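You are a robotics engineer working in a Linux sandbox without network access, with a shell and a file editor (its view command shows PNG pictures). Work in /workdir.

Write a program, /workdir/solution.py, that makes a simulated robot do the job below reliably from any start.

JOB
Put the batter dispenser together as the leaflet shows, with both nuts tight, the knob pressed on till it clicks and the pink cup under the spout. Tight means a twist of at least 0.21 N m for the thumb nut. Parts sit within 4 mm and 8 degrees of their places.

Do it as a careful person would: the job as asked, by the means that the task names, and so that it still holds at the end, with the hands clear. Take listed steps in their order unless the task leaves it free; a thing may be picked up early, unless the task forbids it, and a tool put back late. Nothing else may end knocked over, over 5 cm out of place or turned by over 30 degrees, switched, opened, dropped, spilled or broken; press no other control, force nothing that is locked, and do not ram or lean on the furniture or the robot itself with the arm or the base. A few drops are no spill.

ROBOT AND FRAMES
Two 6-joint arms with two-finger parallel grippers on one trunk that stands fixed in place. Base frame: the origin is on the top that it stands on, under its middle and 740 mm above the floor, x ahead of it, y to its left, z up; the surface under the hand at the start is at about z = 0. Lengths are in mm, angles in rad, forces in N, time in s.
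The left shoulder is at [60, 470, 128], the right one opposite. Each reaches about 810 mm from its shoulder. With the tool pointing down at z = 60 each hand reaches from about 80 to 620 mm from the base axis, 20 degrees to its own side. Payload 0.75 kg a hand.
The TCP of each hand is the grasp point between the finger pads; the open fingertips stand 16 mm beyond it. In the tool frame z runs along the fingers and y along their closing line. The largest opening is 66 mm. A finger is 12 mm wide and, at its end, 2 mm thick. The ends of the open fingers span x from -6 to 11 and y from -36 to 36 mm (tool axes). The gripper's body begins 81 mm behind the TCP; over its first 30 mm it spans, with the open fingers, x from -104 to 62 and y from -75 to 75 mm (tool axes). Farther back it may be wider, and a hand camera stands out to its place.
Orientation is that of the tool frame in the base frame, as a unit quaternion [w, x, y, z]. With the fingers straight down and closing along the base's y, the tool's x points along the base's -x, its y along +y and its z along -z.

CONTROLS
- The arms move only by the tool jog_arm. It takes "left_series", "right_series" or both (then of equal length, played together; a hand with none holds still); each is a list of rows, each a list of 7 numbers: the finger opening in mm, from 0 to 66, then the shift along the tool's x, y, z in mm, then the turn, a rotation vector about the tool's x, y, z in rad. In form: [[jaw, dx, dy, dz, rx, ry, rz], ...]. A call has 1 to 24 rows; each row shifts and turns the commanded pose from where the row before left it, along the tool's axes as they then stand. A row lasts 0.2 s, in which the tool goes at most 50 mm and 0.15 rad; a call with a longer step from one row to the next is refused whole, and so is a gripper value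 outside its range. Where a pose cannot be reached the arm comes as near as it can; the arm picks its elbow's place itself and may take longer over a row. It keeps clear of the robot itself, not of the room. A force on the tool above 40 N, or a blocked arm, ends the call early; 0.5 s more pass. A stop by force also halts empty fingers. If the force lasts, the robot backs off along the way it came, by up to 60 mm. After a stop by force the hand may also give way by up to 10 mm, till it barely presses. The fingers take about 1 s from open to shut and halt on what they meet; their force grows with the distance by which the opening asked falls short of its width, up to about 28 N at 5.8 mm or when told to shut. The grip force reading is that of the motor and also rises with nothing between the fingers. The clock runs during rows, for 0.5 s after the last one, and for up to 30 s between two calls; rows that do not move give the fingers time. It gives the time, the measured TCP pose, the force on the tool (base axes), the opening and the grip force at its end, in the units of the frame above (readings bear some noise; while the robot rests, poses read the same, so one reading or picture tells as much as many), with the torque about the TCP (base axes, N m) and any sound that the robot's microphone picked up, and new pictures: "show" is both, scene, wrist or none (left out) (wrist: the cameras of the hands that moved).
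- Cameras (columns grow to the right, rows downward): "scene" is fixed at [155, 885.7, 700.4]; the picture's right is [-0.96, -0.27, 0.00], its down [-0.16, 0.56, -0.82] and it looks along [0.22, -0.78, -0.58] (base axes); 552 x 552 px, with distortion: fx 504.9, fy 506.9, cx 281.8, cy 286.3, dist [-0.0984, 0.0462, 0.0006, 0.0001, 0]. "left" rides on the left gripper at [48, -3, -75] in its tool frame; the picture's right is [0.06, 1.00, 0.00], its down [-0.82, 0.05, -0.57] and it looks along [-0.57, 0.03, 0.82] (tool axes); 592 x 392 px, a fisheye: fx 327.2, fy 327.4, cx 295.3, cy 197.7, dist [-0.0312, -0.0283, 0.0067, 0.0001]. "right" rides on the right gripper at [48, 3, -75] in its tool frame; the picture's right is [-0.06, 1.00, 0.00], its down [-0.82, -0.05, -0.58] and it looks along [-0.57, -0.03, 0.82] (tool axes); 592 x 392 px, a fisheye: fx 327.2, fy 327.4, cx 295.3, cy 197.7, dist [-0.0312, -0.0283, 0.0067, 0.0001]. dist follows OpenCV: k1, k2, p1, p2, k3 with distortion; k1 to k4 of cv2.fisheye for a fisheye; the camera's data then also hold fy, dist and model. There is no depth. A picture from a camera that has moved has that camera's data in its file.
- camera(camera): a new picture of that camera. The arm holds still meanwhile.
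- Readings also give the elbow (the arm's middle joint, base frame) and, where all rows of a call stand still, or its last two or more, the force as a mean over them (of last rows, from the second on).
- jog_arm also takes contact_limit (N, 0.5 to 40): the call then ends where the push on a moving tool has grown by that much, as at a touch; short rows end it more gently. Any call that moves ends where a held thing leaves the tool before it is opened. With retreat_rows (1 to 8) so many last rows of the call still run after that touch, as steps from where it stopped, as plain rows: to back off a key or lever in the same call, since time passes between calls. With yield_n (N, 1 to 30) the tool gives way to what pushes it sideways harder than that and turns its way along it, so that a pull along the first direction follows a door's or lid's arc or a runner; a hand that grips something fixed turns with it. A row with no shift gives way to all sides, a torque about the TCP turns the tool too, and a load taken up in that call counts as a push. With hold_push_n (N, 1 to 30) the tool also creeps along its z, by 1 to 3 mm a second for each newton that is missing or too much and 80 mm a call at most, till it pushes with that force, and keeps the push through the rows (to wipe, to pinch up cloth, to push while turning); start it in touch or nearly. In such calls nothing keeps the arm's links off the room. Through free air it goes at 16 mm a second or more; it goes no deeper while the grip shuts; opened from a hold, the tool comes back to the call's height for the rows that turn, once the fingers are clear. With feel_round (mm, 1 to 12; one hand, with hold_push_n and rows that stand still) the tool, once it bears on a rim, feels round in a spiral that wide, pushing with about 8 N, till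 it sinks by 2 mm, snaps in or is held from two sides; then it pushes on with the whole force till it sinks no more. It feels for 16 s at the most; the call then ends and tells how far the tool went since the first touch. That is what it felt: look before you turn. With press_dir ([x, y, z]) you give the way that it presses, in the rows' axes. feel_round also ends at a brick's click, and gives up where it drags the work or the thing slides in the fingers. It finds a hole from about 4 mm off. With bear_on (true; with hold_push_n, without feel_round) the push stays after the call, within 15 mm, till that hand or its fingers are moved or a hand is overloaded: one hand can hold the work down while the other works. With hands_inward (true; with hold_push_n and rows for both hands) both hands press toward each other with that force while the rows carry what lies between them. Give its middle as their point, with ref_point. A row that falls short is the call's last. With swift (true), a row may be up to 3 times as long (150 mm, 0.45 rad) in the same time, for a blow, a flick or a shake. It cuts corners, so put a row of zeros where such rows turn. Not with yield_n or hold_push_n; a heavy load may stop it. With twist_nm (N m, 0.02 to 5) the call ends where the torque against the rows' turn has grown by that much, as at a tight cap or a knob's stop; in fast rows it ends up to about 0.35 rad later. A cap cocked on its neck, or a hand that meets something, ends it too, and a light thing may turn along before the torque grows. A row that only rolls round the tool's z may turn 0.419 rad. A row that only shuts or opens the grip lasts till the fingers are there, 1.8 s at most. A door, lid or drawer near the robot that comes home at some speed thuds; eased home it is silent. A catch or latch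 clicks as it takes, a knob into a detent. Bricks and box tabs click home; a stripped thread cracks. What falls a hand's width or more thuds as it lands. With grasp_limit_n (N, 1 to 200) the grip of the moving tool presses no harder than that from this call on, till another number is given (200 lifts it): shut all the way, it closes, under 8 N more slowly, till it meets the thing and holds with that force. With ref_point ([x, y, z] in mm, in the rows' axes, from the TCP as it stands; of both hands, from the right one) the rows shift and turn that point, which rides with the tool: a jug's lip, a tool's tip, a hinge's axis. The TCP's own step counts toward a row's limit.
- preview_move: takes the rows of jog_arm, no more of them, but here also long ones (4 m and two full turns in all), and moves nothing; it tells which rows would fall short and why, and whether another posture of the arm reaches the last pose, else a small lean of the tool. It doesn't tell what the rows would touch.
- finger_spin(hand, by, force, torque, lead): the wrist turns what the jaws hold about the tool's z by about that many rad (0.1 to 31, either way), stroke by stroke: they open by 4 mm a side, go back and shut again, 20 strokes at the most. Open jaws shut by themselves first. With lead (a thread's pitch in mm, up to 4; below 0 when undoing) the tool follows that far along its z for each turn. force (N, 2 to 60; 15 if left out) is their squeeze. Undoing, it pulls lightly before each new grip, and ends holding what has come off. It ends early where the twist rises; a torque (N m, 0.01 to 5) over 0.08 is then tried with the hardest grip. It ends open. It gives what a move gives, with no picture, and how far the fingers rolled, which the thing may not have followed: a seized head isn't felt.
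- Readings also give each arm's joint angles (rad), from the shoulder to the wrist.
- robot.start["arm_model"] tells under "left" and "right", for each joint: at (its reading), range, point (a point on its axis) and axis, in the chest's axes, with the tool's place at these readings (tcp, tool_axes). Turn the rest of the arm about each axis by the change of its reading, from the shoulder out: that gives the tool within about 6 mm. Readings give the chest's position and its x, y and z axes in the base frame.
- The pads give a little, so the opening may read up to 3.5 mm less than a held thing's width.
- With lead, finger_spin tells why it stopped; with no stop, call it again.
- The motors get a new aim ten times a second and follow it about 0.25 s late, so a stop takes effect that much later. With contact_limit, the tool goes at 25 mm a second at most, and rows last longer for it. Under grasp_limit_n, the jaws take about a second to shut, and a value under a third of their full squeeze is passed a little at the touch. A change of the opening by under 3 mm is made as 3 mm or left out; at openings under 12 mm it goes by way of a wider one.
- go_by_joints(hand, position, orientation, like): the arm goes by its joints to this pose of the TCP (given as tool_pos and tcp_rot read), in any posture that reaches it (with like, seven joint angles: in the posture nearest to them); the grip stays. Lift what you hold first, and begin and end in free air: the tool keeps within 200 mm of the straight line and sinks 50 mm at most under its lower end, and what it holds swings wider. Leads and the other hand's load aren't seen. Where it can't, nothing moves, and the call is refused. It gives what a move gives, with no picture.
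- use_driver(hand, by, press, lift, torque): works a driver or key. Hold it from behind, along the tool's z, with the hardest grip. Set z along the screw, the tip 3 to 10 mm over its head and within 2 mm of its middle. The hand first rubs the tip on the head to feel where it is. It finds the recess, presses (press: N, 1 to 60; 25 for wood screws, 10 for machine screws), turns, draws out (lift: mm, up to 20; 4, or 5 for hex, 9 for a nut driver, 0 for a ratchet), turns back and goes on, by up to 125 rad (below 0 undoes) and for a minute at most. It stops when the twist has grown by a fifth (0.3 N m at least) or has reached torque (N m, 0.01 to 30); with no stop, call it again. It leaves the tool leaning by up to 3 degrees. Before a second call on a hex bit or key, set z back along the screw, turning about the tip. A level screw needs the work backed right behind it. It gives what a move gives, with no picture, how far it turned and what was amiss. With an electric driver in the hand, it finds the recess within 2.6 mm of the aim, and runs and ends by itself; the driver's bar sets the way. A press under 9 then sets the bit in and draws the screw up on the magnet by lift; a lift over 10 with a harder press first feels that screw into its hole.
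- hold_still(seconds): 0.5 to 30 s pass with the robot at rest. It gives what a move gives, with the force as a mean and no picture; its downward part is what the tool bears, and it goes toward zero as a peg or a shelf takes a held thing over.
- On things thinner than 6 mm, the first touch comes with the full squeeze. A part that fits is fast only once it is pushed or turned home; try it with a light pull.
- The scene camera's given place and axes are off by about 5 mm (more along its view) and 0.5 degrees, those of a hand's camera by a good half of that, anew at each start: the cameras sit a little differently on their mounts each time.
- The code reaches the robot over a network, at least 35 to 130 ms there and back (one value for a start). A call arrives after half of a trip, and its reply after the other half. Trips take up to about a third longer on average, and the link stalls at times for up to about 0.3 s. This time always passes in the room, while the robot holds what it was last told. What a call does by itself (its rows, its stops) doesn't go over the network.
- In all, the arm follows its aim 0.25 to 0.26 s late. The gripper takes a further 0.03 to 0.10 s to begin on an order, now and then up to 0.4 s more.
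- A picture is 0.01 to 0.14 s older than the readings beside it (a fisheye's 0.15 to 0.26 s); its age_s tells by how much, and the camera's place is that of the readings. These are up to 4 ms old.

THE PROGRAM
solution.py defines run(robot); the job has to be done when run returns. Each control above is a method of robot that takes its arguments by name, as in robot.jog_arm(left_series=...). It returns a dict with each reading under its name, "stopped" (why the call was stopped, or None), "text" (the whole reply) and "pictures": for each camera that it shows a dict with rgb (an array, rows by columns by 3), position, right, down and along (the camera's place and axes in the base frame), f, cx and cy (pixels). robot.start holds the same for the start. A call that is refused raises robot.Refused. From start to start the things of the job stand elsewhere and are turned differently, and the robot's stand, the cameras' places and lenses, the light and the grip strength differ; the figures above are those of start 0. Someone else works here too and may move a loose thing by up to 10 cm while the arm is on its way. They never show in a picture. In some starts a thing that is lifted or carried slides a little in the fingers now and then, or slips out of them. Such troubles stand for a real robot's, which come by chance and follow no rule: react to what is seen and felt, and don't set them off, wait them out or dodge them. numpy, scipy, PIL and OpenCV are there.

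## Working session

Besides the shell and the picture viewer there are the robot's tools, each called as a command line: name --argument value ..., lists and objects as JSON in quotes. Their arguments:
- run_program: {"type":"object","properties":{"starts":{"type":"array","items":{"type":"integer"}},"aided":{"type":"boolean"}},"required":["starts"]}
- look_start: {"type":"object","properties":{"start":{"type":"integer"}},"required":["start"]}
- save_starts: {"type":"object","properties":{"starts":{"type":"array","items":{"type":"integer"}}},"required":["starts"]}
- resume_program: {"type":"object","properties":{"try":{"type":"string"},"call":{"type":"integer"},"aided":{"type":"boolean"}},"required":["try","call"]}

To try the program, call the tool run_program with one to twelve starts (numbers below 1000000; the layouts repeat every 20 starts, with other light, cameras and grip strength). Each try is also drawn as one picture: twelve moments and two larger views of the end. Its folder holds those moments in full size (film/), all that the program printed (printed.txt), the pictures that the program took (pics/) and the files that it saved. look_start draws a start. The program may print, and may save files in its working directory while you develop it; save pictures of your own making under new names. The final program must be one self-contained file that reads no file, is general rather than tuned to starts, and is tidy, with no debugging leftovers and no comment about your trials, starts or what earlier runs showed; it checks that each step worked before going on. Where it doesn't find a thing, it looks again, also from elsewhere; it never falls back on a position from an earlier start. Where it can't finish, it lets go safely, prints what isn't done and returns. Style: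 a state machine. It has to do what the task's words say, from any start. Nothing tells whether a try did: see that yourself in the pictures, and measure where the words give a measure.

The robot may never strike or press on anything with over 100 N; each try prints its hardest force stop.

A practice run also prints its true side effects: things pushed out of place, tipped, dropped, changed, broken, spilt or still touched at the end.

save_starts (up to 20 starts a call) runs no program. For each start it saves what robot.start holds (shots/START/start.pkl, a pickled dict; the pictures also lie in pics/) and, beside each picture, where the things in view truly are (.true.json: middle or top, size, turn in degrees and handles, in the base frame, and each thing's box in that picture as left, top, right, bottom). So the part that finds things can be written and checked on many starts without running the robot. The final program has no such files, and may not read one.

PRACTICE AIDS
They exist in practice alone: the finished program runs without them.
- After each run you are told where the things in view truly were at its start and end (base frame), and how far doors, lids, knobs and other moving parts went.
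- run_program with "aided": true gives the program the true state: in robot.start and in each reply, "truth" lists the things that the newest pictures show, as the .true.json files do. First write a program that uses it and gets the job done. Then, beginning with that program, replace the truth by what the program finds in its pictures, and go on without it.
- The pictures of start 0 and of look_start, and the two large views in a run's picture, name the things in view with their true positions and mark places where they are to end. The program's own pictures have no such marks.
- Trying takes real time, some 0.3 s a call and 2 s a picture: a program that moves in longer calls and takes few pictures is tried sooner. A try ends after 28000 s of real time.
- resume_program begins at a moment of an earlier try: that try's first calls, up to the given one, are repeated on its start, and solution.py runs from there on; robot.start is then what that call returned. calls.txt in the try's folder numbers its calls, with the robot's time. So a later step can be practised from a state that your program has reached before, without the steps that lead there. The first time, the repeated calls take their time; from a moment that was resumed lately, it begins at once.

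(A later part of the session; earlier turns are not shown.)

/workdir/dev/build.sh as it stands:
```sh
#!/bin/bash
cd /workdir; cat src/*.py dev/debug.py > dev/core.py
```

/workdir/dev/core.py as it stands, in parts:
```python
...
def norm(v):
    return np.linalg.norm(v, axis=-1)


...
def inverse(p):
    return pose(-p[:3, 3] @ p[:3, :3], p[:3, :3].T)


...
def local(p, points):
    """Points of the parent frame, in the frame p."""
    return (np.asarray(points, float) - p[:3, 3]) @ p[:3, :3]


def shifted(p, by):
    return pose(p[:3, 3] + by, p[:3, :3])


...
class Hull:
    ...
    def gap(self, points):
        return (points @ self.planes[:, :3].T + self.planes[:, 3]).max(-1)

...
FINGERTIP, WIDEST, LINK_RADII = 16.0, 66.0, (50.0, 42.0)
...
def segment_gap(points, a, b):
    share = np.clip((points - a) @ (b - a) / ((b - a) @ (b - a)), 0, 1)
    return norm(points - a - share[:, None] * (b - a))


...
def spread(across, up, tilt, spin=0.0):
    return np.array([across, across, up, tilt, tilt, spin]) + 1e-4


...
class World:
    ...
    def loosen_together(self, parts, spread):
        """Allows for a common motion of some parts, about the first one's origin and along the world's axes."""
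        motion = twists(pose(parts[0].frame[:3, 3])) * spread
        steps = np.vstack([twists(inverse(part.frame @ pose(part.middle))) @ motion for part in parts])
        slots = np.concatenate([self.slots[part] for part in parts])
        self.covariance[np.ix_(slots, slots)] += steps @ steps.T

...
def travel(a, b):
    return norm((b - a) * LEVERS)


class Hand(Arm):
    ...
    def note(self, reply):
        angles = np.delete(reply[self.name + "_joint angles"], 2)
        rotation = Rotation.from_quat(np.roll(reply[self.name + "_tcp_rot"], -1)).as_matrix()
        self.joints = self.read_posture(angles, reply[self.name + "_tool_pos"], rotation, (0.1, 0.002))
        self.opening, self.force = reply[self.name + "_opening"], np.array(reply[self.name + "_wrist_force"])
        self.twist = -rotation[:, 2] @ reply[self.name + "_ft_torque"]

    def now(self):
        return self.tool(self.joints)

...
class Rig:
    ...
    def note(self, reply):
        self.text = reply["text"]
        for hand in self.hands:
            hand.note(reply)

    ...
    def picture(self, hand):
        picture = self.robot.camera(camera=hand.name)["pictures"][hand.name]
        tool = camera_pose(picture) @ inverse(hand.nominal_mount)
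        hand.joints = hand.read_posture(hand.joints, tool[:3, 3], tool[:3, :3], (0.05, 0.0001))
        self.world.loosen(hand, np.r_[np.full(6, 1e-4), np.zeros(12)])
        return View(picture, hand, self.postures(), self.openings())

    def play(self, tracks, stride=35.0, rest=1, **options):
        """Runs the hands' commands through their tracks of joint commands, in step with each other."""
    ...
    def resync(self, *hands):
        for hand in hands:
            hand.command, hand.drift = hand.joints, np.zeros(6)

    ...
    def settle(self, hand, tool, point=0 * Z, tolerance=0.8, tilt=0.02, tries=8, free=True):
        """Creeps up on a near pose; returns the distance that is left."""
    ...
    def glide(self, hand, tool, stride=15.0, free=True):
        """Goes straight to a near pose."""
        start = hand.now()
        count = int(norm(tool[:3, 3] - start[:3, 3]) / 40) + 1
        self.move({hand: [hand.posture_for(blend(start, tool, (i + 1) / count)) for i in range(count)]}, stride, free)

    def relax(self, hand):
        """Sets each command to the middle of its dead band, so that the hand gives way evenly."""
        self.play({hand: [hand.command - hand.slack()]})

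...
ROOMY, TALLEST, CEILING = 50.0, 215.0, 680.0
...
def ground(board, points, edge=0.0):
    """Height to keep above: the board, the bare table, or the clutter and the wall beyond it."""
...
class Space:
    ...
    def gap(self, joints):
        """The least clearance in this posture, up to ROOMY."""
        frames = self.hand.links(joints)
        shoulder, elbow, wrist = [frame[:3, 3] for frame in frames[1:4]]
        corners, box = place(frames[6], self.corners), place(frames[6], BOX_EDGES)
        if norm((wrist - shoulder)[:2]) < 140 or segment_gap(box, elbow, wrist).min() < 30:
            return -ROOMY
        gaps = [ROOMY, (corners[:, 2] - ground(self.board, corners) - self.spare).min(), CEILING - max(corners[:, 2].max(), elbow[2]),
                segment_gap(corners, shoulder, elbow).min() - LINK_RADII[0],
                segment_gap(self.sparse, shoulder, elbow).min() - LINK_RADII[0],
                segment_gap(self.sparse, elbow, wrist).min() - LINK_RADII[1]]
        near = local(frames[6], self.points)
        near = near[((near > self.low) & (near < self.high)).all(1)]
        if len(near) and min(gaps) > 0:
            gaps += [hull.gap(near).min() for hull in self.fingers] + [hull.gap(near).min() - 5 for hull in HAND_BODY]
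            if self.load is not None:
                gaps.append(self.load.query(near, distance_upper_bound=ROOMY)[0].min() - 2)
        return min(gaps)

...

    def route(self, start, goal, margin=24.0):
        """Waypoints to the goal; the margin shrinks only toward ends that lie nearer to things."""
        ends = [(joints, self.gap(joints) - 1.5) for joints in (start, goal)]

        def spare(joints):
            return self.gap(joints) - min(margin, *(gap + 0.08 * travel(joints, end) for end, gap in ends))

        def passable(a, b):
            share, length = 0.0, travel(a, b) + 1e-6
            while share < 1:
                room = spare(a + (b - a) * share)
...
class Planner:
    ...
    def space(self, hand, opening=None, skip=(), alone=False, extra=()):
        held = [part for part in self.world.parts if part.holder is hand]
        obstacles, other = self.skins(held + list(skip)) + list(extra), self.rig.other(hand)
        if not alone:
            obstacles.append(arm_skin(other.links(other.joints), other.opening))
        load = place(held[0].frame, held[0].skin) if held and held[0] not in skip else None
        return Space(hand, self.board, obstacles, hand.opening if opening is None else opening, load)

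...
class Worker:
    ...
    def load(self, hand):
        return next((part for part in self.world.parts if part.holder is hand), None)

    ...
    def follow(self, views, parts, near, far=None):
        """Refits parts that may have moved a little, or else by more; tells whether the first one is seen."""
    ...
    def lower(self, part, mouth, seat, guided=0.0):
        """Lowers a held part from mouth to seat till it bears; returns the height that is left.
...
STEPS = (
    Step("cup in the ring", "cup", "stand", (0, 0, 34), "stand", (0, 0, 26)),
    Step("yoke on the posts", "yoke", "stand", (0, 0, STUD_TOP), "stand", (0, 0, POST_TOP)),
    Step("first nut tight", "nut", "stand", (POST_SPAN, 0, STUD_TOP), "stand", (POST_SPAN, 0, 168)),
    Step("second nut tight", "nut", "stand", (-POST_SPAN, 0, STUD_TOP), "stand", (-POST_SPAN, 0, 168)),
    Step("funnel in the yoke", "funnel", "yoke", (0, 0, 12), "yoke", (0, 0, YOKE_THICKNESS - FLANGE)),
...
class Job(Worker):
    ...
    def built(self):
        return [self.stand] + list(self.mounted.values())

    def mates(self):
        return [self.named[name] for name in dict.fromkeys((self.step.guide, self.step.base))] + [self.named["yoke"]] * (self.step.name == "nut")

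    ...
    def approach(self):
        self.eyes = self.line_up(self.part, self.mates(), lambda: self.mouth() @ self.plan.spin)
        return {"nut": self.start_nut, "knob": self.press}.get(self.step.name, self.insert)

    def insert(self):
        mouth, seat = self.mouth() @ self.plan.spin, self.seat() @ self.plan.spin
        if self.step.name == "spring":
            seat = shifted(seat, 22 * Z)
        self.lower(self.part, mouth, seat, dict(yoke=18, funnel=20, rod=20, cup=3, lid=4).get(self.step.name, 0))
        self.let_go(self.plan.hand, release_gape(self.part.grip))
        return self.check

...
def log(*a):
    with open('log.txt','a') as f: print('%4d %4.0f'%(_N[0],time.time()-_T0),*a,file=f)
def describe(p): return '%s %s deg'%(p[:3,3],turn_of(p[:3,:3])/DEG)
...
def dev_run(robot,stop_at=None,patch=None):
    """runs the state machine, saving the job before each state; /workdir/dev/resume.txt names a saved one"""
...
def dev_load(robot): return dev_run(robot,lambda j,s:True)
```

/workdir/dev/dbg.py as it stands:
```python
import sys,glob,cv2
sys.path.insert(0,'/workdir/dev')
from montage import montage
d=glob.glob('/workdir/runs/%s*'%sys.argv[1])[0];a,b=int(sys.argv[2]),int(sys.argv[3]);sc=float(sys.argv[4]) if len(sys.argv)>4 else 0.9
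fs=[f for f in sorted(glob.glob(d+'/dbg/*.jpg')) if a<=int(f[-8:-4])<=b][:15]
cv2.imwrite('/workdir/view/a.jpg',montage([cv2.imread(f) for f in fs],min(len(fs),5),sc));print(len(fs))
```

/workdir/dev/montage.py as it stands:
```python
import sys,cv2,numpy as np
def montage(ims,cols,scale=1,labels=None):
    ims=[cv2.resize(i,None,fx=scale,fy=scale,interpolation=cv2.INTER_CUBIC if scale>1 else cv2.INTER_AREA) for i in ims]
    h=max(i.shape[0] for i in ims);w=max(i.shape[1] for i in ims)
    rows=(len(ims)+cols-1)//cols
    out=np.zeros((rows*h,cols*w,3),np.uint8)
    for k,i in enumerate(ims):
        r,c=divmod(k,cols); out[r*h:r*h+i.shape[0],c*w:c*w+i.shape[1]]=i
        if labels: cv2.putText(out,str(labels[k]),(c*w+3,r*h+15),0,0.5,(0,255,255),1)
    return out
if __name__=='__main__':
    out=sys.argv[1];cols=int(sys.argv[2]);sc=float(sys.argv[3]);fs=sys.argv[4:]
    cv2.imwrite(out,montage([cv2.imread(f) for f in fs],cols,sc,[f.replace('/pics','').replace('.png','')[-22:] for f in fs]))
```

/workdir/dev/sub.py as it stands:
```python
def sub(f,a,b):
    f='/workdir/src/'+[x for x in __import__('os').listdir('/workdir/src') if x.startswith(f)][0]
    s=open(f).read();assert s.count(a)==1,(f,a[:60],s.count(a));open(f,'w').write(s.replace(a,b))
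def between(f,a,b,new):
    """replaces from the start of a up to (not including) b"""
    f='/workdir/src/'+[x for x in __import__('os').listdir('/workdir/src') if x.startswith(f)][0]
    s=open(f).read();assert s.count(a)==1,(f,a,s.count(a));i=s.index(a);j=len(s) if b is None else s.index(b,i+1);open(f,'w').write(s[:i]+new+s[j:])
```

View /workdir/view/a.jpg

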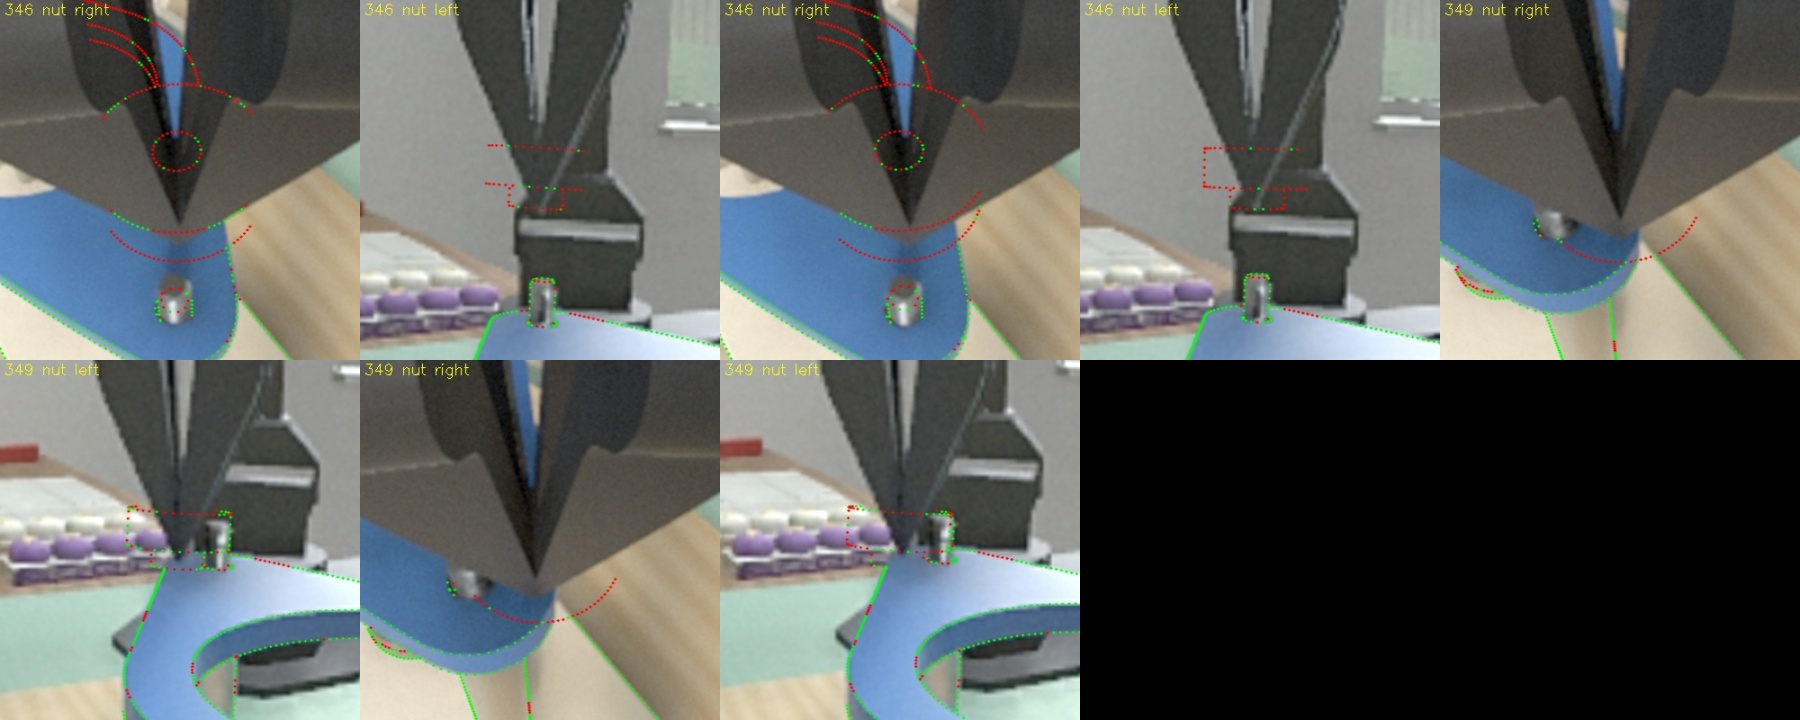

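```bash
cd /workdir; cat > solution.py <<'EOF'
import sys;sys.path.insert(0,'/workdir/dev')
from core import *
def run(robot):
    def stop(j,s):
        if STEPS[3] not in j.mounted: j.mounted[STEPS[3]]=j.mounted[STEPS[2]]
        return False
    dev_run(robot,stop)
EOF
echo /workdir/runs/019_start34/states/0268_next_step.pkl > dev/resume.txt; dev/build.sh
```

```text
(no output)
```

resume_program --try "019_start34" --call 268 --aided true

```text
start 34: the program crashed; ended at 506 s after 4 calls; force stops 0; side effects: none; picture: runs/021_start34/film.png
truly, at the start (base frame, mm): dispenser stand middle [281.0, -22.0, 103.0], turned -90.0 degrees; small pink cup middle [408.0, -90.0, 27.0], turned -168.0 degrees; funnel yoke middle [301.0, 263.0, 28.0], turned 0.0 degrees; batter funnel middle [450.0, -338.0, 80.0], turned -39.0 degrees; valve rod middle [416.0, -207.0, 105.0], turned -90.0 degrees; valve spring middle [411.0, 16.0, 26.0], turned 103.0 degrees; funnel lid middle [229.0, -250.0, 27.0], turned 28.0 degrees; thumb nut middle [119.0, 159.0, 9.0], turned 144.0 degrees; thumb nut middle [396.0, 153.0, 21.0], turned 5.0 degrees; valve knob middle [349.0, 146.0, 25.0], turned -170.0 degrees; dispenser board middle [316.0, -22.0, 20.0], turned -90.0 degrees; dispenser leaflet middle [594.0, 285.0, 133.0], turned -89.0 degrees
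truly, at the end (base frame, mm): dispenser stand middle [291.0, -16.0, 103.0], turned -93.0 degrees; small pink cup middle [291.0, -14.0, 53.0], turned -153.0 degrees; funnel yoke middle [291.0, -15.0, 176.0], turned -93.0 degrees; batter funnel middle [450.0, -338.0, 80.0], turned -39.0 degrees; valve rod middle [416.0, -207.0, 105.0], turned -90.0 degrees; valve spring middle [411.0, 16.0, 26.0], turned 103.0 degrees; funnel lid middle [229.0, -250.0, 27.0], turned 28.0 degrees; thumb nut middle [119.0, 159.0, 9.0], turned 144.0 degrees; thumb nut middle [295.0, 79.0, 188.0], turned 146.0 degrees; valve knob middle [349.0, 146.0, 25.0], turned -170.0 degrees; steamer cloth middle [422.0, -585.0, 27.0], its own corners [[345.0, -532.0, 3.0], [311.0, -637.0, 2.0], [456.0, -657.0, 0.0], [450.0, -447.0, 47.0]], 25% lying open; dispenser board middle [316.0, -22.0, 20.0], turned -90.0 degrees; dispenser leaflet middle [594.0, 285.0, 133.0], turned -89.0 degrees
Traceback (most recent call last):
  File "solution.py", line 7, in run
    dev_run(robot,stop)
    ~~~~~~~^^^^^^^^^^^^
  File "/workdir/dev/core.py", line 2049, in dev_run
    state=job.advance(state) if hasattr(job,'advance') else state()
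                                                            ~~~~~^^
  File "/workdir/dev/core.py", line 1889, in pick
    self.take(self.part, self.plan.hand, self.plan.hold)
    ~~~~~~~~~^^^^^^^^^^^^^^^^^^^^^^^^^^^^^^^^^^^^^^^^^^^
  File "/workdir/dev/core.py", line 1728, in take
    self.park(rig.other(hand))
    ~~~~~~~~~^^^^^^^^^^^^^^^^^
  File "/workdir/dev/core.py", line 1654, in park
    self.go(hand, hand.home)
    ~~~~~~~^^^^^^^^^^^^^^^^^
  File "/workdir/dev/core.py", line 1641, in go
    raise Trouble("no free route for the %s hand" % hand.name)
core.Trouble: no free route for the left hand
```

```bash
cd /workdir; cut -c1-200 runs/021_start34/log.txt
```

```text
 268  117 STATE next_step first nut tight
 272  121       funnel bonus 0.00 support 0.81 1271 [ 451.9 -339.8   81.3] tilt 0
 272  121 STATE choose_grasp funnel in the yoke
 272  122 plan right 0.24 pitch 30 None
 272  122 STATE pick funnel in the yoke
```

```bash
cd /workdir; cat > dev/ld.py <<'EOF'
import sys,glob,os,pickle
sys.path.insert(0,'/workdir/dev');os.chdir('/tmp')
import core
from core import *
core.log=lambda *a:print(*a)
def ld(run,n):
    f=sorted(glob.glob('/workdir/runs/%s*/states/%s*'%(run,n)))[-1];job,name,_=pickle.load(open(f,'rb'))
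    job.mounted={[t for t in STEPS if t.label==s.label][0]:p for s,p in job.mounted.items()}
    if job.step: job.step=[t for t in STEPS if t.label==job.step.label][0]
    return job
EOF
cat > /tmp/a.py <<'EOF'
exec(open('/workdir/dev/ld.py').read())
j=ld('021','0272_pick');L,R=j.rig.hands
for h in (L,R):
    s=j.planner.space(h,66);print(h.name,h.joints,describe(h.now()),s.gap(h.joints),s.gap(h.home), j.planner.space(h,66,alone=True).gap(h.home))
    print(s.route(h.joints,h.home))
EOF
python3 /tmp/a.py
```

```text
left [ 1.   0.4  1.  -0.1  1.8 -2.6] [302.7  77.3 256.5] [-175.1   41.2   -2.8] deg -50.0 50.0 50.0
None
right [-0.1  0.5  1.2  0.3  1.7 -2.2] [ 504.2 -442.4  146. ] [-143.6   83.1   29.8] deg 38.228679713501265 50.0 50.0
[array([ 0.4, -0.4,  1.7, -0. ,  1.7,  0. ])]
```

```bash
cd /workdir; cat > /tmp/e.py <<'EOF'
import sys;sys.path.insert(0,'/workdir/dev')
from sub import *
between('75',"        if norm((wrist - shoulder)[:2]) < 140 or","        near = local(frames[6], self.points)",'''        gaps = [ROOMY, (corners[:, 2] - ground(self.board, corners) - self.spare).min(), CEILING - max(corners[:, 2].max(), elbow[2]),
                4 * (norm((wrist - shoulder)[:2]) - 138), 5 * (segment_gap(box, elbow, wrist).min() - 28),
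                segment_gap(corners, shoulder, elbow).min() - LINK_RADII[0],
                segment_gap(self.sparse, shoulder, elbow).min() - LINK_RADII[0],
                segment_gap(self.sparse, elbow, wrist).min() - LINK_RADII[1]]
''')
sub('75','''    def route(self, start, goal, margin=24.0):
        """Waypoints to the goal; the margin shrinks only toward ends that lie nearer to things."""
''','''    def route(self, start, goal):
        return self.search(start, goal, 24, 0.08) or self.search(start, goal, 14, 0.03)

    def search(self, start, goal, margin, widening):
        """Waypoints to the goal; the margin shrinks only toward ends that lie nearer to things."""
''')
sub('75',"gap + 0.08 * travel(joints, end)","gap + widening * travel(joints, end)")
EOF
python3 /tmp/e.py; dev/build.sh; python3 /tmp/a.py; echo /workdir/runs/021_start34/states/0272_pick.pkl > dev/resume.txt
```

```text
left [ 1.   0.4  1.  -0.1  1.8 -2.6] [302.7  77.3 256.5] [-175.1   41.2   -2.8] deg -11.848223194372736 50.0 50.0
[array([ 0.4, -0.4,  1.7, -0. ,  1.7,  0. ])]
right [-0.1  0.5  1.2  0.3  1.7 -2.2] [ 504.2 -442.4  146. ] [-143.6   83.1   29.8] deg 32.831811252106675 50.0 50.0
[array([ 0.4, -0.4,  1.7, -0. ,  1.7,  0. ])]
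```

resume_program --try "021_start34" --call 272 --aided true

```text
start 34: the program crashed; ended at 736 s after 128 calls; force stops 0; side effects: none; picture: runs/022_start34/film.png
truly, at the start (base frame, mm): dispenser stand middle [281.0, -22.0, 103.0], turned -90.0 degrees; small pink cup middle [408.0, -90.0, 27.0], turned -168.0 degrees; funnel yoke middle [301.0, 263.0, 28.0], turned 0.0 degrees; batter funnel middle [450.0, -338.0, 80.0], turned -39.0 degrees; valve rod middle [416.0, -207.0, 105.0], turned -90.0 degrees; valve spring middle [411.0, 16.0, 26.0], turned 103.0 degrees; funnel lid middle [229.0, -250.0, 27.0], turned 28.0 degrees; thumb nut middle [119.0, 159.0, 9.0], turned 144.0 degrees; thumb nut middle [396.0, 153.0, 21.0], turned 5.0 degrees; valve knob middle [349.0, 146.0, 25.0], turned -170.0 degrees; dispenser board middle [316.0, -22.0, 20.0], turned -90.0 degrees; dispenser leaflet middle [594.0, 285.0, 133.0], turned -89.0 degrees
truly, at the end (base frame, mm): dispenser stand middle [291.0, -16.0, 103.0], turned -93.0 degrees; small pink cup middle [291.0, -14.0, 53.0], turned -153.0 degrees; funnel yoke middle [291.0, -15.0, 176.0], turned -93.0 degrees; batter funnel middle [291.0, -15.0, 151.0], turned 10.0 degrees; valve rod middle [291.0, -16.0, 177.0], turned -65.0 degrees; valve spring middle [402.0, -71.0, 26.0], turned 101.0 degrees; funnel lid middle [229.0, -250.0, 27.0], turned 28.0 degrees; thumb nut middle [119.0, 159.0, 9.0], turned 144.0 degrees; thumb nut middle [295.0, 79.0, 188.0], turned 146.0 degrees; valve knob middle [349.0, 146.0, 25.0], turned -170.0 degrees; dispenser board middle [316.0, -22.0, 20.0], turned -90.0 degrees; dispenser leaflet middle [594.0, 285.0, 133.0], turned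 -89.0 degrees; steamer cloth middle [422.0, -585.0, 27.0], its own corners [[345.0, -532.0, 3.0], [311.0, -637.0, 2.0], [456.0, -657.0, 0.0], [450.0, -447.0, 47.0]], 25% lying open
Traceback (most recent call last):
  File "solution.py", line 7, in run
    dev_run(robot,stop)
    ~~~~~~~^^^^^^^^^^^^
  File "/workdir/dev/core.py", line 2051, in dev_run
    state=job.advance(state) if hasattr(job,'advance') else state()
                                                            ~~~~~^^
  File "/workdir/dev/core.py", line 1891, in pick
    self.take(self.part, self.plan.hand, self.plan.hold)
    ~~~~~~~~~^^^^^^^^^^^^^^^^^^^^^^^^^^^^^^^^^^^^^^^^^^^
  File "/workdir/dev/core.py", line 1737, in take
    raise Trouble("the %s is not where it was" % part.name)
core.Trouble: the spring is not where it was
```

```bash
cd /workdir; cut -c1-200 runs/022_start34/log.txt
```

```text
 272    2 STATE pick funnel in the yoke
 276    7    follow funnel 5 0.81 372 [81.]
 280    9    follow funnel 5 0.73 442 [73.]
 280    9    follow funnel 24 0.74 441 [74.]
 291   14    grip miss 1.3 opening 2.4
 293   16    follow funnel 5 0.68 369 [68.]
 293   16    follow funnel 24 0.69 367 [69.]
 293   16    in hand [ 0.8 -1.3 -1.7] [-0.7 -1.3  0.6] deg
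 293   16 STATE approach funnel in the yoke
 297   22    follow funnel 5 0.68 776 [67. 68.  0. 96.]
 297   22    follow funnel 24 0.67 776 [67. 67.  0. 97.]
 307   30    lined up miss 1.40 [-1.2 -0.2  5.1] [-0.2 -0.2  0.3] deg
 309   31    follow funnel 5 0.7 727 [65. 75. 30. 97.]
 309   31    follow funnel 24 0.71 727 [66. 76. 74. 97.]
 311   33    lined up miss 0.45 [-0.3 -0.2  1.3] [-0.1  0.2  0.1] deg
 311   33 STATE insert funnel in the yoke
 311   33      lower h 100.8 push -0.0 off [-0.4 -0. ] [ 1.9  4.  -1.2]
 312   34      lower h 98.7 push 0.7 off [-0.1  0.3] [0.8 2.1 0. ]
 313   34      lower h 96.1 push 0.8 off [-0.1  0.2] [-1.7 -1.9 -2.9]
 314   35      lower h 83.5 push 2.3 off [ 0.5 -0.4] [ 0.8 -1.  -0.5]
 315   36      lower h 68.3 push 1.1 off [-0.3 -0.7] [-0.1  0.5  0.9]
 316   37      lower h 51.8 push 0.0 off [ 1.7 -2. ] [3.5 6.2 1.6]
 317   38      lower h 40.9 push -0.1 off [0.9 0.8] [-2.3 -3.4 -3.4]
 318   39      lower h 29.1 push 2.8 off [-0.9  0.4] [-0.5 -0.9 -0.7]
 319   40      lower h 16.8 push 1.8 off [-0.1  0.4] [2.4 5.3 1.1]
 320   42      lower h 18.0 push 5.7 off [1.1 1.7] [-5.9 -8.3 -1.5]
 321   43      lower h 17.8 push 12.3 off [1.7 1.7] [ -8.8 -12.9   5.5]
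 323   45 STATE check funnel in the yoke
 325   47    follow funnel 5 0.14 979 [ 19.  11. 100.  79.]
 325   47    follow funnel 24 0.49 886 [35. 58. 98. 98.]
 325   47 check True [-0.8 -1.5  0.5] tilt 0.9
 325   47    TRUTH dispenser stand [291.0, -16.0, 103.0] -93.0 0 [12.0, 193.0]
 325   47    TRUTH batter funnel [291.0, -15.0, 151.0] 10.0 0 [84.0, 219.0]
 325   47 STATE next_step funnel in the yoke
 330   52       rod bonus 0.00 support 0.80 497 [ 417.8 -208.6  107.2] tilt 0
 330   52 STATE choose_grasp rod in the funnel
 330   52 plan right 0.59 pitch 45 None
 330   52 STATE pick rod in the funnel
 334   57    follow rod 5 0.94 119 [94.]
 337   58    follow rod 5 0.91 142 [91.]
 344   62    grip miss 0.7 opening 7.0
 346   64    follow rod 5 0.96 113 [96.]
 346   64    in hand [ 1.6  0.5 -0.7] [-0.1 -1.5 -0.4] deg
 346   64 STATE approach rod in the funnel
 350   69    follow rod 5 0.79 314 [91. 72.  0. 71.]
 360   75    lined up miss 0.66 [-0.6 -0.1  6.3] [-0.3 -0.1  0.4] deg
 362   76    follow rod 5 0.73 336 [78. 70.  0. 81.]
 362   76    follow rod 24 0.76 334 [75. 76.  0. 82.]
 372   83    lined up miss 1.30 [ 0.2 -1.3  1.7] [ 0.3  0.1 -0.2] deg
 372   83 STATE insert rod in the funnel
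 372   83      lower h 135.7 push -1.7 off [ 0.8 -1. ] [ 1.   1.4 -2.4]
 373   83      lower h 136.8 push 0.6 off [1.4 1.3] [1.5 0.8 1.9]
 374   84      lower h 130.2 push 1.1 off [-1.  -1.5] [ 0.2 -0.1  0.8]
 375   85      lower h 113.5 push 3.2 off [-1.7 -2.1] [ 0.2 -1.1  0.4]
 376   85      lower h 95.8 push -0.6 off [ 3.1 -1.2] [3.1 6.5 3.6]
 377   86      lower h 81.3 push 1.7 off [-0.7 -0.4] [-1.2 -3.2 -1.2]
 378   87      lower h 68.9 push 3.7 off [-0.7  0.5] [0.2 0.1 2.3]
 379   88      lower h 50.4 push -0.3 off [ 0.9 -1.3] [1.6 6.1 1.4]
 380   89      lower h 37.9 push -0.7 off [ 0.  -0.5] [-1.5 -4.9 -3.3]
 381   89      lower h 25.1 push 0.6 off [-0.4  0.4] [-0.6 -3.6 -0.8]
 382   91      lower h 10.3 push 0.1 off [ 0.4 -1.5] [2.2 6.2 0.6]
 383   92      lower h 8.0 push -0.0 off [ 0.4 -2.3] [-1.4 -3.8 -2.3]
 384   94      lower h 7.2 push 1.6 off [ 0.9 -2.3] [-1.  -1.4 -0.6]
 385   95      lower h 4.9 push 1.8 off [ 1.1 -1.7] [-1.1 -1.8 -1.1]
 386   96      lower h 2.8 push 2.2 off [ 1.1 -1.9] [ 0.  -1.8  0.1]
 387   97      lower h 0.6 push 2.5 off [ 1.7 -1.9] [-0.7 -1.9  0.8]
 388   99      lower h 0.5 push 4.9 off [ 2.2 -0.7] [-2.5 -4.4  0.5]
 390  101 STATE check rod in the funnel
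 392  102    follow rod 5 0.78 231 [76. 82. 76. 82.]
 392  102 check True [0.4 0.9 0.2] tilt 0.8
 392  102    TRUTH dispenser stand [291.0, -16.0, 103.0] -93.0 0 [12.0, 193.0]
 392  102    TRUTH valve rod [291.0, -16.0, 177.0] -65.0 1 [84.0, 270.0]
 392  102 STATE next_step rod in the funnel
 396  107       spring bonus 0.00 support 0.77 124 [411.9  14.8  25.8] tilt 3
 396  107 STATE choose_grasp spring over the rod
 396  108 plan left 0.47 pitch 30 None
 396  108 STATE pick spring over the rod
 399  112    follow spring 5 0.02 96 [2.]
 399  112    follow spring 24 0.02 96 [2.]
```

```bash
cd /workdir; python3 dev/dbg.py 022 293 325 0.8
```

```text
14
```

View /workdir/view/a.jpg

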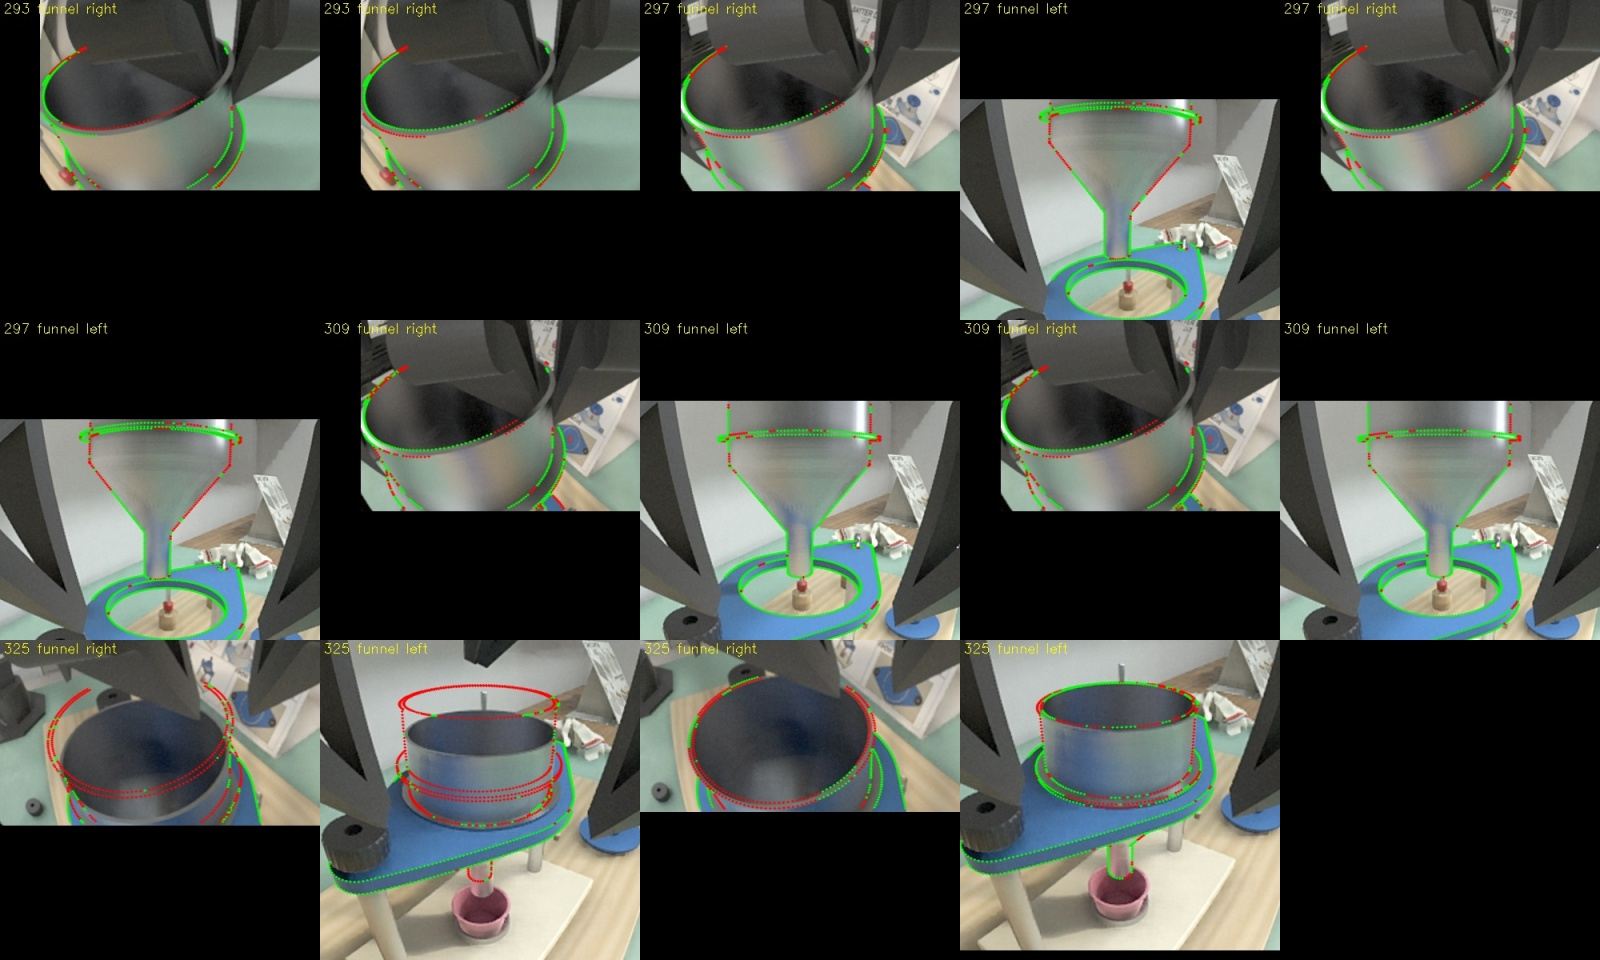

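```bash
cd /workdir
cat > solution.py <<'EOF'
import sys;sys.path.insert(0,'/workdir/dev')
from core import *
def run(robot):
    j=dev_load(robot);rig=j.rig;h=j.plan.hand;part=j.part
    j.approach()
    mouth=lambda:j.mouth()@j.plan.spin
    def look(tag):
        views=[rig.picture(e) for e in j.eyes]
        j.world.loosen_together(j.built(),spread(1,0,0,0.005))
        j.follow(views,[part]+j.mates(),spread(.5,2,0.02,0.01),spread(2,4,0.05,0.05))
        log(tag,'nut vs mouth',describe(inverse(j.mouth())@h.now()@part.frame@inverse(j.plan.spin)),'in hand',part.frame[:3,3],'open',h.opening)
        log('    ',[(t['name'][-5:],t['centre'],t['tilt'],t['foot_top_z']) for t in rig.robot.truth if t['centre'][2]>90 and t['name'][-3:] in('nut','and')])
    for k,(dx,dy,how) in enumerate([(0,0,''),(2,0,'feel'),(0,2,'wig'),(-2,0,'wig'),(0,-2,'feel'),(1,1,'wig'),(-1,-1,'feel')]):
        log('=====',dx,dy,how)
        m=lambda:shifted(mouth(),np.array([dx,dy,0.]))
        rig.settle(h,shifted(m(),2*Z)@inverse(part.frame),part.frame[:3,3],0.5,0.012,10)
        left=j.lower(part,m(),shifted(m(),-6*Z),4)
        look('lowered')
        if how=='feel':
            r=rig.robot.jog_arm(**{h.name+'_series':[[0,0,0,0,0,0,0]]*6},hold_push_n=5,feel_round=3);rig.note(r);rig.resync(h)
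            look('felt')
        if how=='wig':
            t=np.linspace(0,1,23);rad=0.018*np.sqrt(t);rad[-1]=0
            rig.play({h:[h.command+np.array([0,0,0,r*np.cos(a),r*np.sin(a),0]) for r,a in zip(rad,t*6*np.pi)]})
            look('wiggled')
        rig.relax(h)
        rig.glide(h,shifted(h.now(),14*Z),10)
        look('lifted')
EOF
ls runs/016*/states; echo /workdir/runs/019_start34/states/0155_approach.pkl > dev/resume.txt; dev/build.sh
```

```text
0106_approach.pkl
0119_insert.pkl
0130_check.pkl
0132_next_step.pkl
0137_choose_grasp.pkl
0137_pick.pkl
0155_approach.pkl
0173_screw.pkl
0182_check.pkl
```

resume_program --try "019_start34" --call 155 --aided true

```text
start 34: the program ran to its end; ended at 461 s after 121 calls; force stops 0; side effects: yoke nut is still touched; picture: runs/023_start34/film.png
truly, at the start (base frame, mm): dispenser stand middle [281.0, -22.0, 103.0], turned -90.0 degrees; small pink cup middle [408.0, -90.0, 27.0], turned -168.0 degrees; funnel yoke middle [301.0, 263.0, 28.0], turned 0.0 degrees; batter funnel middle [450.0, -338.0, 80.0], turned -39.0 degrees; valve rod middle [416.0, -207.0, 105.0], turned -90.0 degrees; valve spring middle [411.0, 16.0, 26.0], turned 103.0 degrees; funnel lid middle [229.0, -250.0, 27.0], turned 28.0 degrees; thumb nut middle [119.0, 159.0, 9.0], turned 144.0 degrees; thumb nut middle [396.0, 153.0, 21.0], turned 5.0 degrees; valve knob middle [349.0, 146.0, 25.0], turned -170.0 degrees; dispenser board middle [316.0, -22.0, 20.0], turned -90.0 degrees; dispenser leaflet middle [594.0, 285.0, 133.0], turned -89.0 degrees
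truly, at the end (base frame, mm): dispenser stand middle [279.0, -14.0, 107.0], turned -89.0 degrees; small pink cup middle [279.0, -10.0, 58.0], turned -149.0 degrees; funnel yoke middle [279.0, -17.0, 180.0], turned -89.0 degrees; batter funnel middle [450.0, -338.0, 80.0], turned -39.0 degrees; valve rod middle [416.0, -207.0, 105.0], turned -90.0 degrees; valve spring middle [411.0, 16.0, 26.0], turned 103.0 degrees; funnel lid middle [229.0, -250.0, 27.0], turned 28.0 degrees; thumb nut middle [119.0, 159.0, 9.0], turned 144.0 degrees; thumb nut middle [277.0, 77.0, 204.0], turned -28.0 degrees; valve knob middle [349.0, 146.0, 25.0], turned -170.0 degrees; dispenser board middle [316.0, -22.0, 20.0], turned -90.0 degrees; dispenser leaflet middle [594.0, 285.0, 133.0], turned -89.0 degrees
```

```bash
cd /workdir; grep -v follow runs/023_start34/log.txt | cut -c1-210 | sed 's/  */ /g'
```

```text
 155 0 STATE approach first nut tight
 165 10 lined up miss 0.41 [-0.4 -0.2 7. ] [-0.4 0.3 0. ] deg
 171 14 lined up miss 0.27 [ 0.1 -0.2 1.9] [ 0.4 -0.3 -0.1] deg
 171 14 ===== 0 0 
 171 14 lower h 7.9 push -0.3 off [-0. -0.3] [ 3.7 -5.9 0.6]
 172 15 lower h 6.0 push 0.9 off [-0.3 -0.6] [-1.2 1.2 2.5]
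 173 16 lower h 5.8 push 2.4 off [-0.3 -0.5] [-0.2 -1.3 10.2]
 174 18 lower h 5.8 push 5.5 off [-0.3 -0.4] [-1.2 -2.1 12.6]
 175 19 lower h 5.8 push 8.4 off [-0.3 -0.3] [ 0.3 -4.3 18.2]
 177 21 lowered nut vs mouth [-0.9 0.7 0.3] [-0.1 -0.6 -0.1] deg in hand [-0.2 0.6 18. ] open 30.1
 177 21 [('stand', [281.0, -22.0, 103.0], 0, [12.0, 193.0]), ('b nut', [282.0, 71.0, 202.0], 3, [192.0, 211.0])]
 181 24 lifted nut vs mouth [-0.9 0.6 14.9] [ 0. -0.4 -0.7] deg in hand [-0.1 0.6 17.8] open 30.1
 181 24 [('stand', [281.0, -22.0, 103.0], 0, [12.0, 193.0]), ('b nut', [282.0, 71.0, 216.0], 3, [206.0, 225.0])]
 181 24 ===== 2 0 feel
 183 25 lower h 6.9 push -0.0 off [0.1 0. ] [ 3.4 -6.5 1.1]
 184 26 lower h 6.8 push 0.8 off [0.2 0.1] [-0.2 0. 7. ]
 185 28 lower h 6.8 push 3.8 off [ 0.3 -0. ] [ 1. -1.6 11.5]
 186 29 lower h 6.7 push 6.7 off [0.3 0. ] [-1.2 -0.7 13.3]
 187 30 lower h 6.7 push 9.7 off [0.3 0. ] [-1.2 2.6 10.6]
 189 31 lowered nut vs mouth [-0.2 -2.3 0.8] [0.5 0.2 0.6] deg in hand [-0.1 0.6 17.7] open 30.1
 189 31 [('stand', [281.0, -22.0, 103.0], 0, [12.0, 193.0]), ('b nut', [285.0, 72.0, 202.0], 3, [192.0, 211.0])]
 190 40 <jog_arm> stopped in row 6 (left hand): it sank and bears again, or is held from two sides; the commanded pose is now the measured one the left tool went since the first touch: [-3.4, 1.6, -5.7] | s
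 192 42 felt nut vs mouth [ 1.5 1.2 -5.2] [ 1.5 -0.9 0.7] deg in hand [-0.3 0.6 17.7] open 30.1
 192 42 [('stand', [281.0, -22.0, 103.0], 0, [12.0, 193.0]), ('b nut', [281.0, 73.0, 196.0], 0, [187.0, 205.0])]
 196 46 lifted nut vs mouth [ 1. 1.2 11.6] [ 1.8 -0.9 0.7] deg in hand [-0.2 0.6 17.6] open 30.1
 196 46 [('stand', [281.0, -22.0, 103.0], 0, [12.0, 193.0]), ('b nut', [281.0, 73.0, 213.0], 0, [204.0, 221.0])]
 196 46 ===== 0 2 wig
 198 48 lower h 8.4 push -0.0 off [ 0.5 -0.1] [-1.7 2.6 -0.5]
 199 48 lower h 6.1 push 0.6 off [ 0.4 -0.2] [-1.5 2.7 0.6]
 200 50 lower h 3.7 push 1.1 off [-0.8 0.1] [0. 0.7 0.5]
 201 51 lower h 1.1 push 2.3 off [-1.1 -0.1] [-0.1 1.1 5.3]
 202 52 lower h 1.1 push 4.4 off [-1. -0.2] [0. 0.7 8.3]
 204 54 lowered nut vs mouth [ 1.8 1.6 -4.7] [ 1.5 -2.4 -0. ] deg in hand [ 0.3 0.4 17.3] open 30.1
 204 54 [('stand', [281.0, -22.0, 103.0], 0, [12.0, 193.0]), ('b nut', [281.0, 73.0, 196.0], 0, [187.0, 204.0])]
 207 60 wiggled nut vs mouth [ 1.8 1.5 -4.7] [ 1.7 -2.5 -0.1] deg in hand [ 0.2 0.4 17. ] open 30.1
 207 60 [('stand', [281.0, -22.0, 103.0], 0, [12.0, 193.0]), ('b nut', [281.0, 73.0, 196.0], 0, [187.0, 204.0])]
 211 63 lifted nut vs mouth [2.4 2. 7.2] [ 1.9 -2.6 -0.1] deg in hand [ 0.3 0.4 16.8] open 30.1
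 211 63 [('stand', [281.0, -22.0, 103.0], 0, [12.0, 193.0]), ('b nut', [281.0, 74.0, 208.0], 0, [200.0, 217.0])]
 211 63 ===== -2 0 wig
 214 65 lower h 7.4 push -0.0 off [-0.1 -0.1] [ 2.4 -6.1 2.3]
 215 66 lower h 6.7 push 0.9 off [-0. 0.2] [ 0.9 -1.6 6.9]
 216 68 lower h 4.3 push 2.7 off [0.1 1.6] [1.4 0. 2.1]
 217 69 lower h 1.4 push 3.3 off [0.6 1.9] [-3.1 10.8 1.2]
 218 70 lower h 1.5 push 6.2 off [0.5 2. ] [-2.8 3.4 5.9]
 220 72 lowered nut vs mouth [ 1.8 1.5 -4.9] [ 1.5 -2.3 0.2] deg in hand [ 0.5 0.3 16.9] open 30.1
 220 72 [('stand', [281.0, -22.0, 103.0], 0, [12.0, 193.0]), ('b nut', [281.0, 73.0, 196.0], 0, [187.0, 204.0])]
 223 79 wiggled nut vs mouth [ 1.9 1.6 -4.9] [ 1.6 -2.4 0.3] deg in hand [ 0.5 0.3 16.6] open 30.1
 223 79 [('stand', [281.0, -22.0, 103.0], 0, [12.0, 193.0]), ('b nut', [281.0, 73.0, 196.0], 0, [187.0, 204.0])]
 227 83 lifted nut vs mouth [1.5 2. 9.2] [ 1.6 -2.2 0.4] deg in hand [ 0.5 0.2 16.5] open 30.1
 227 83 [('stand', [281.0, -22.0, 103.0], 0, [12.0, 193.0]), ('b nut', [281.0, 73.0, 210.0], 0, [202.0, 219.0])]
 227 83 ===== 0 -2 feel
 230 86 lower h 7.4 push 0.0 off [ 0.2 -0.2] [ 2.5 -6.5 1.2]
 231 87 lower h 7.0 push 0.6 off [-0.7 0.1] [-0.7 3.9 0.4]
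 232 88 lower h 6.9 push 3.5 off [-0.6 0.1] [-1.5 1.4 7.7]
 233 89 lower h 6.8 push 6.4 off [-0.3 -0.2] [-1.8 1.9 9.8]
 234 90 lower h 6.7 push 9.3 off [-0.3 -0.2] [-1.3 -1.1 14.6]
 236 92 lowered nut vs mouth [-2.7 0.4 0.7] [ 0.4 -0.1 0.1] deg in hand [ 0.6 0.2 16.6] open 30.1
 236 92 [('stand', [281.0, -22.0, 103.0], 0, [12.0, 193.0]), ('b nut', [282.0, 69.0, 202.0], 2, [192.0, 211.0])]
 237 104 <jog_arm> None the left tool went since the first touch: [9.0, 3.1, -0.4]
 239 107 felt nut vs mouth [ 0.5 -9.1 -0.3] [ 1.3 -2.7 -0. ] deg in hand [ 0.3 0.3 17.4] open 29.7
 239 107 [('stand', [281.0, -22.0, 103.0], 0, [12.0, 193.0]), ('b nut', [291.0, 72.0, 201.0], 4, [191.0, 211.0])]
 243 111 lifted nut vs mouth [ 1.1 -9.5 15.8] [ 2.8 -5.4 0.1] deg in hand [ 1. 0.4 16.5] open 29.7
 243 111 [('stand', [281.0, -22.0, 103.0], 0, [12.0, 193.0]), ('b nut', [292.0, 72.0, 217.0], 4, [206.0, 227.0])]
 243 111 ===== 1 1 wig
 247 114 lower h 7.8 push 0.1 off [0.3 0.1] [ 2.5 -5. 1.9]
 248 115 lower h 5.0 push 0.3 off [-1.5 0.6] [-1.2 1.5 -0.9]
 249 117 lower h 1.4 push 0.2 off [-1.9 0.5] [-4.3 6.8 -1.9]
 250 118 lower h 1.3 push 2.9 off [-1.8 0.4] [ 0.1 1. 12.8]
 251 119 lower h 1.2 push 5.4 off [-1.8 0.3] [-0.6 -0.2 15.4]
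 253 121 lowered nut vs mouth [ 1.4 1.1 -5.1] [ 0. -0.8 -0.1] deg in hand [ 1.2 0.3 16.7] open 30.1
 253 121 [('stand', [281.0, -22.0, 103.0], 0, [12.0, 193.0]), ('b nut', [281.0, 73.0, 196.0], 0, [187.0, 204.0])]
 256 128 wiggled nut vs mouth [ 1.4 1. -5.1] [ 0.1 -0.8 -0. ] deg in hand [ 1.2 0.3 16.6] open 30.1
 256 128 [('stand', [281.0, -22.0, 103.0], 0, [12.0, 193.0]), ('b nut', [281.0, 73.0, 196.0], 0, [187.0, 204.0])]
 260 133 lifted nut vs mouth [-2.1 -0.1 7.6] [ 1. -1.5 -0.4] deg in hand [ 1.2 0.3 16.7] open 30.1
 260 133 [('stand', [280.0, -19.0, 103.0], 0, [12.0, 193.0]), ('b nut', [281.0, 72.0, 209.0], 1, [200.0, 218.0])]
 260 133 ===== -1 -1 feel
 263 135 lower h 8.5 push -0.0 off [-0.1 0.1] [ 2.2 -5.4 1.4]
 264 136 lower h 6.2 push 1.1 off [-0.4 0.1] [ 0. -0.1 8.9]
 265 138 lower h 6.2 push 4.0 off [-0.3 0. ] [-2.1 1. 6.2]
 266 140 lower h 6.1 push 5.7 off [-0.1 -0.3] [-3. 4.8 6.1]
 267 141 lower h 6.1 push 8.3 off [-0.1 -0.4] [-1. 1.7 11.4]
 269 143 lowered nut vs mouth [-1.5 1.3 0.2] [-0.2 -0. 0.2] deg in hand [ 1.4 0.2 16.6] open 30.1
 269 143 [('stand', [280.0, -19.0, 103.0], 0, [12.0, 193.0]), ('b nut', [279.0, 73.0, 201.0], 2, [193.0, 210.0])]
 270 150 <jog_arm> stopped in row 6 (left hand): it sank and bears again, or is held from two sides; the commanded pose is now the measured one the left tool went since the first touch: [0.7, 2.6, -5.4] | st
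 272 152 felt nut vs mouth [ 1.7 1.5 -5.3] [ 1. -1.4 0.1] deg in hand [ 1.7 0.2 16.4] open 30.1
 272 152 [('stand', [280.0, -19.0, 103.0], 0, [12.0, 193.0]), ('b nut', [280.0, 76.0, 196.0], 0, [187.0, 205.0])]
 276 157 lifted nut vs mouth [1.7 4.8 3. ] [ 1. -2.1 -0. ] deg in hand [ 1.7 0.2 17. ] open 29.7
 276 157 [('stand', [279.0, -14.0, 107.0], 2, [12.0, 202.0]), ('b nut', [277.0, 77.0, 204.0], 2, [195.0, 214.0])]
```

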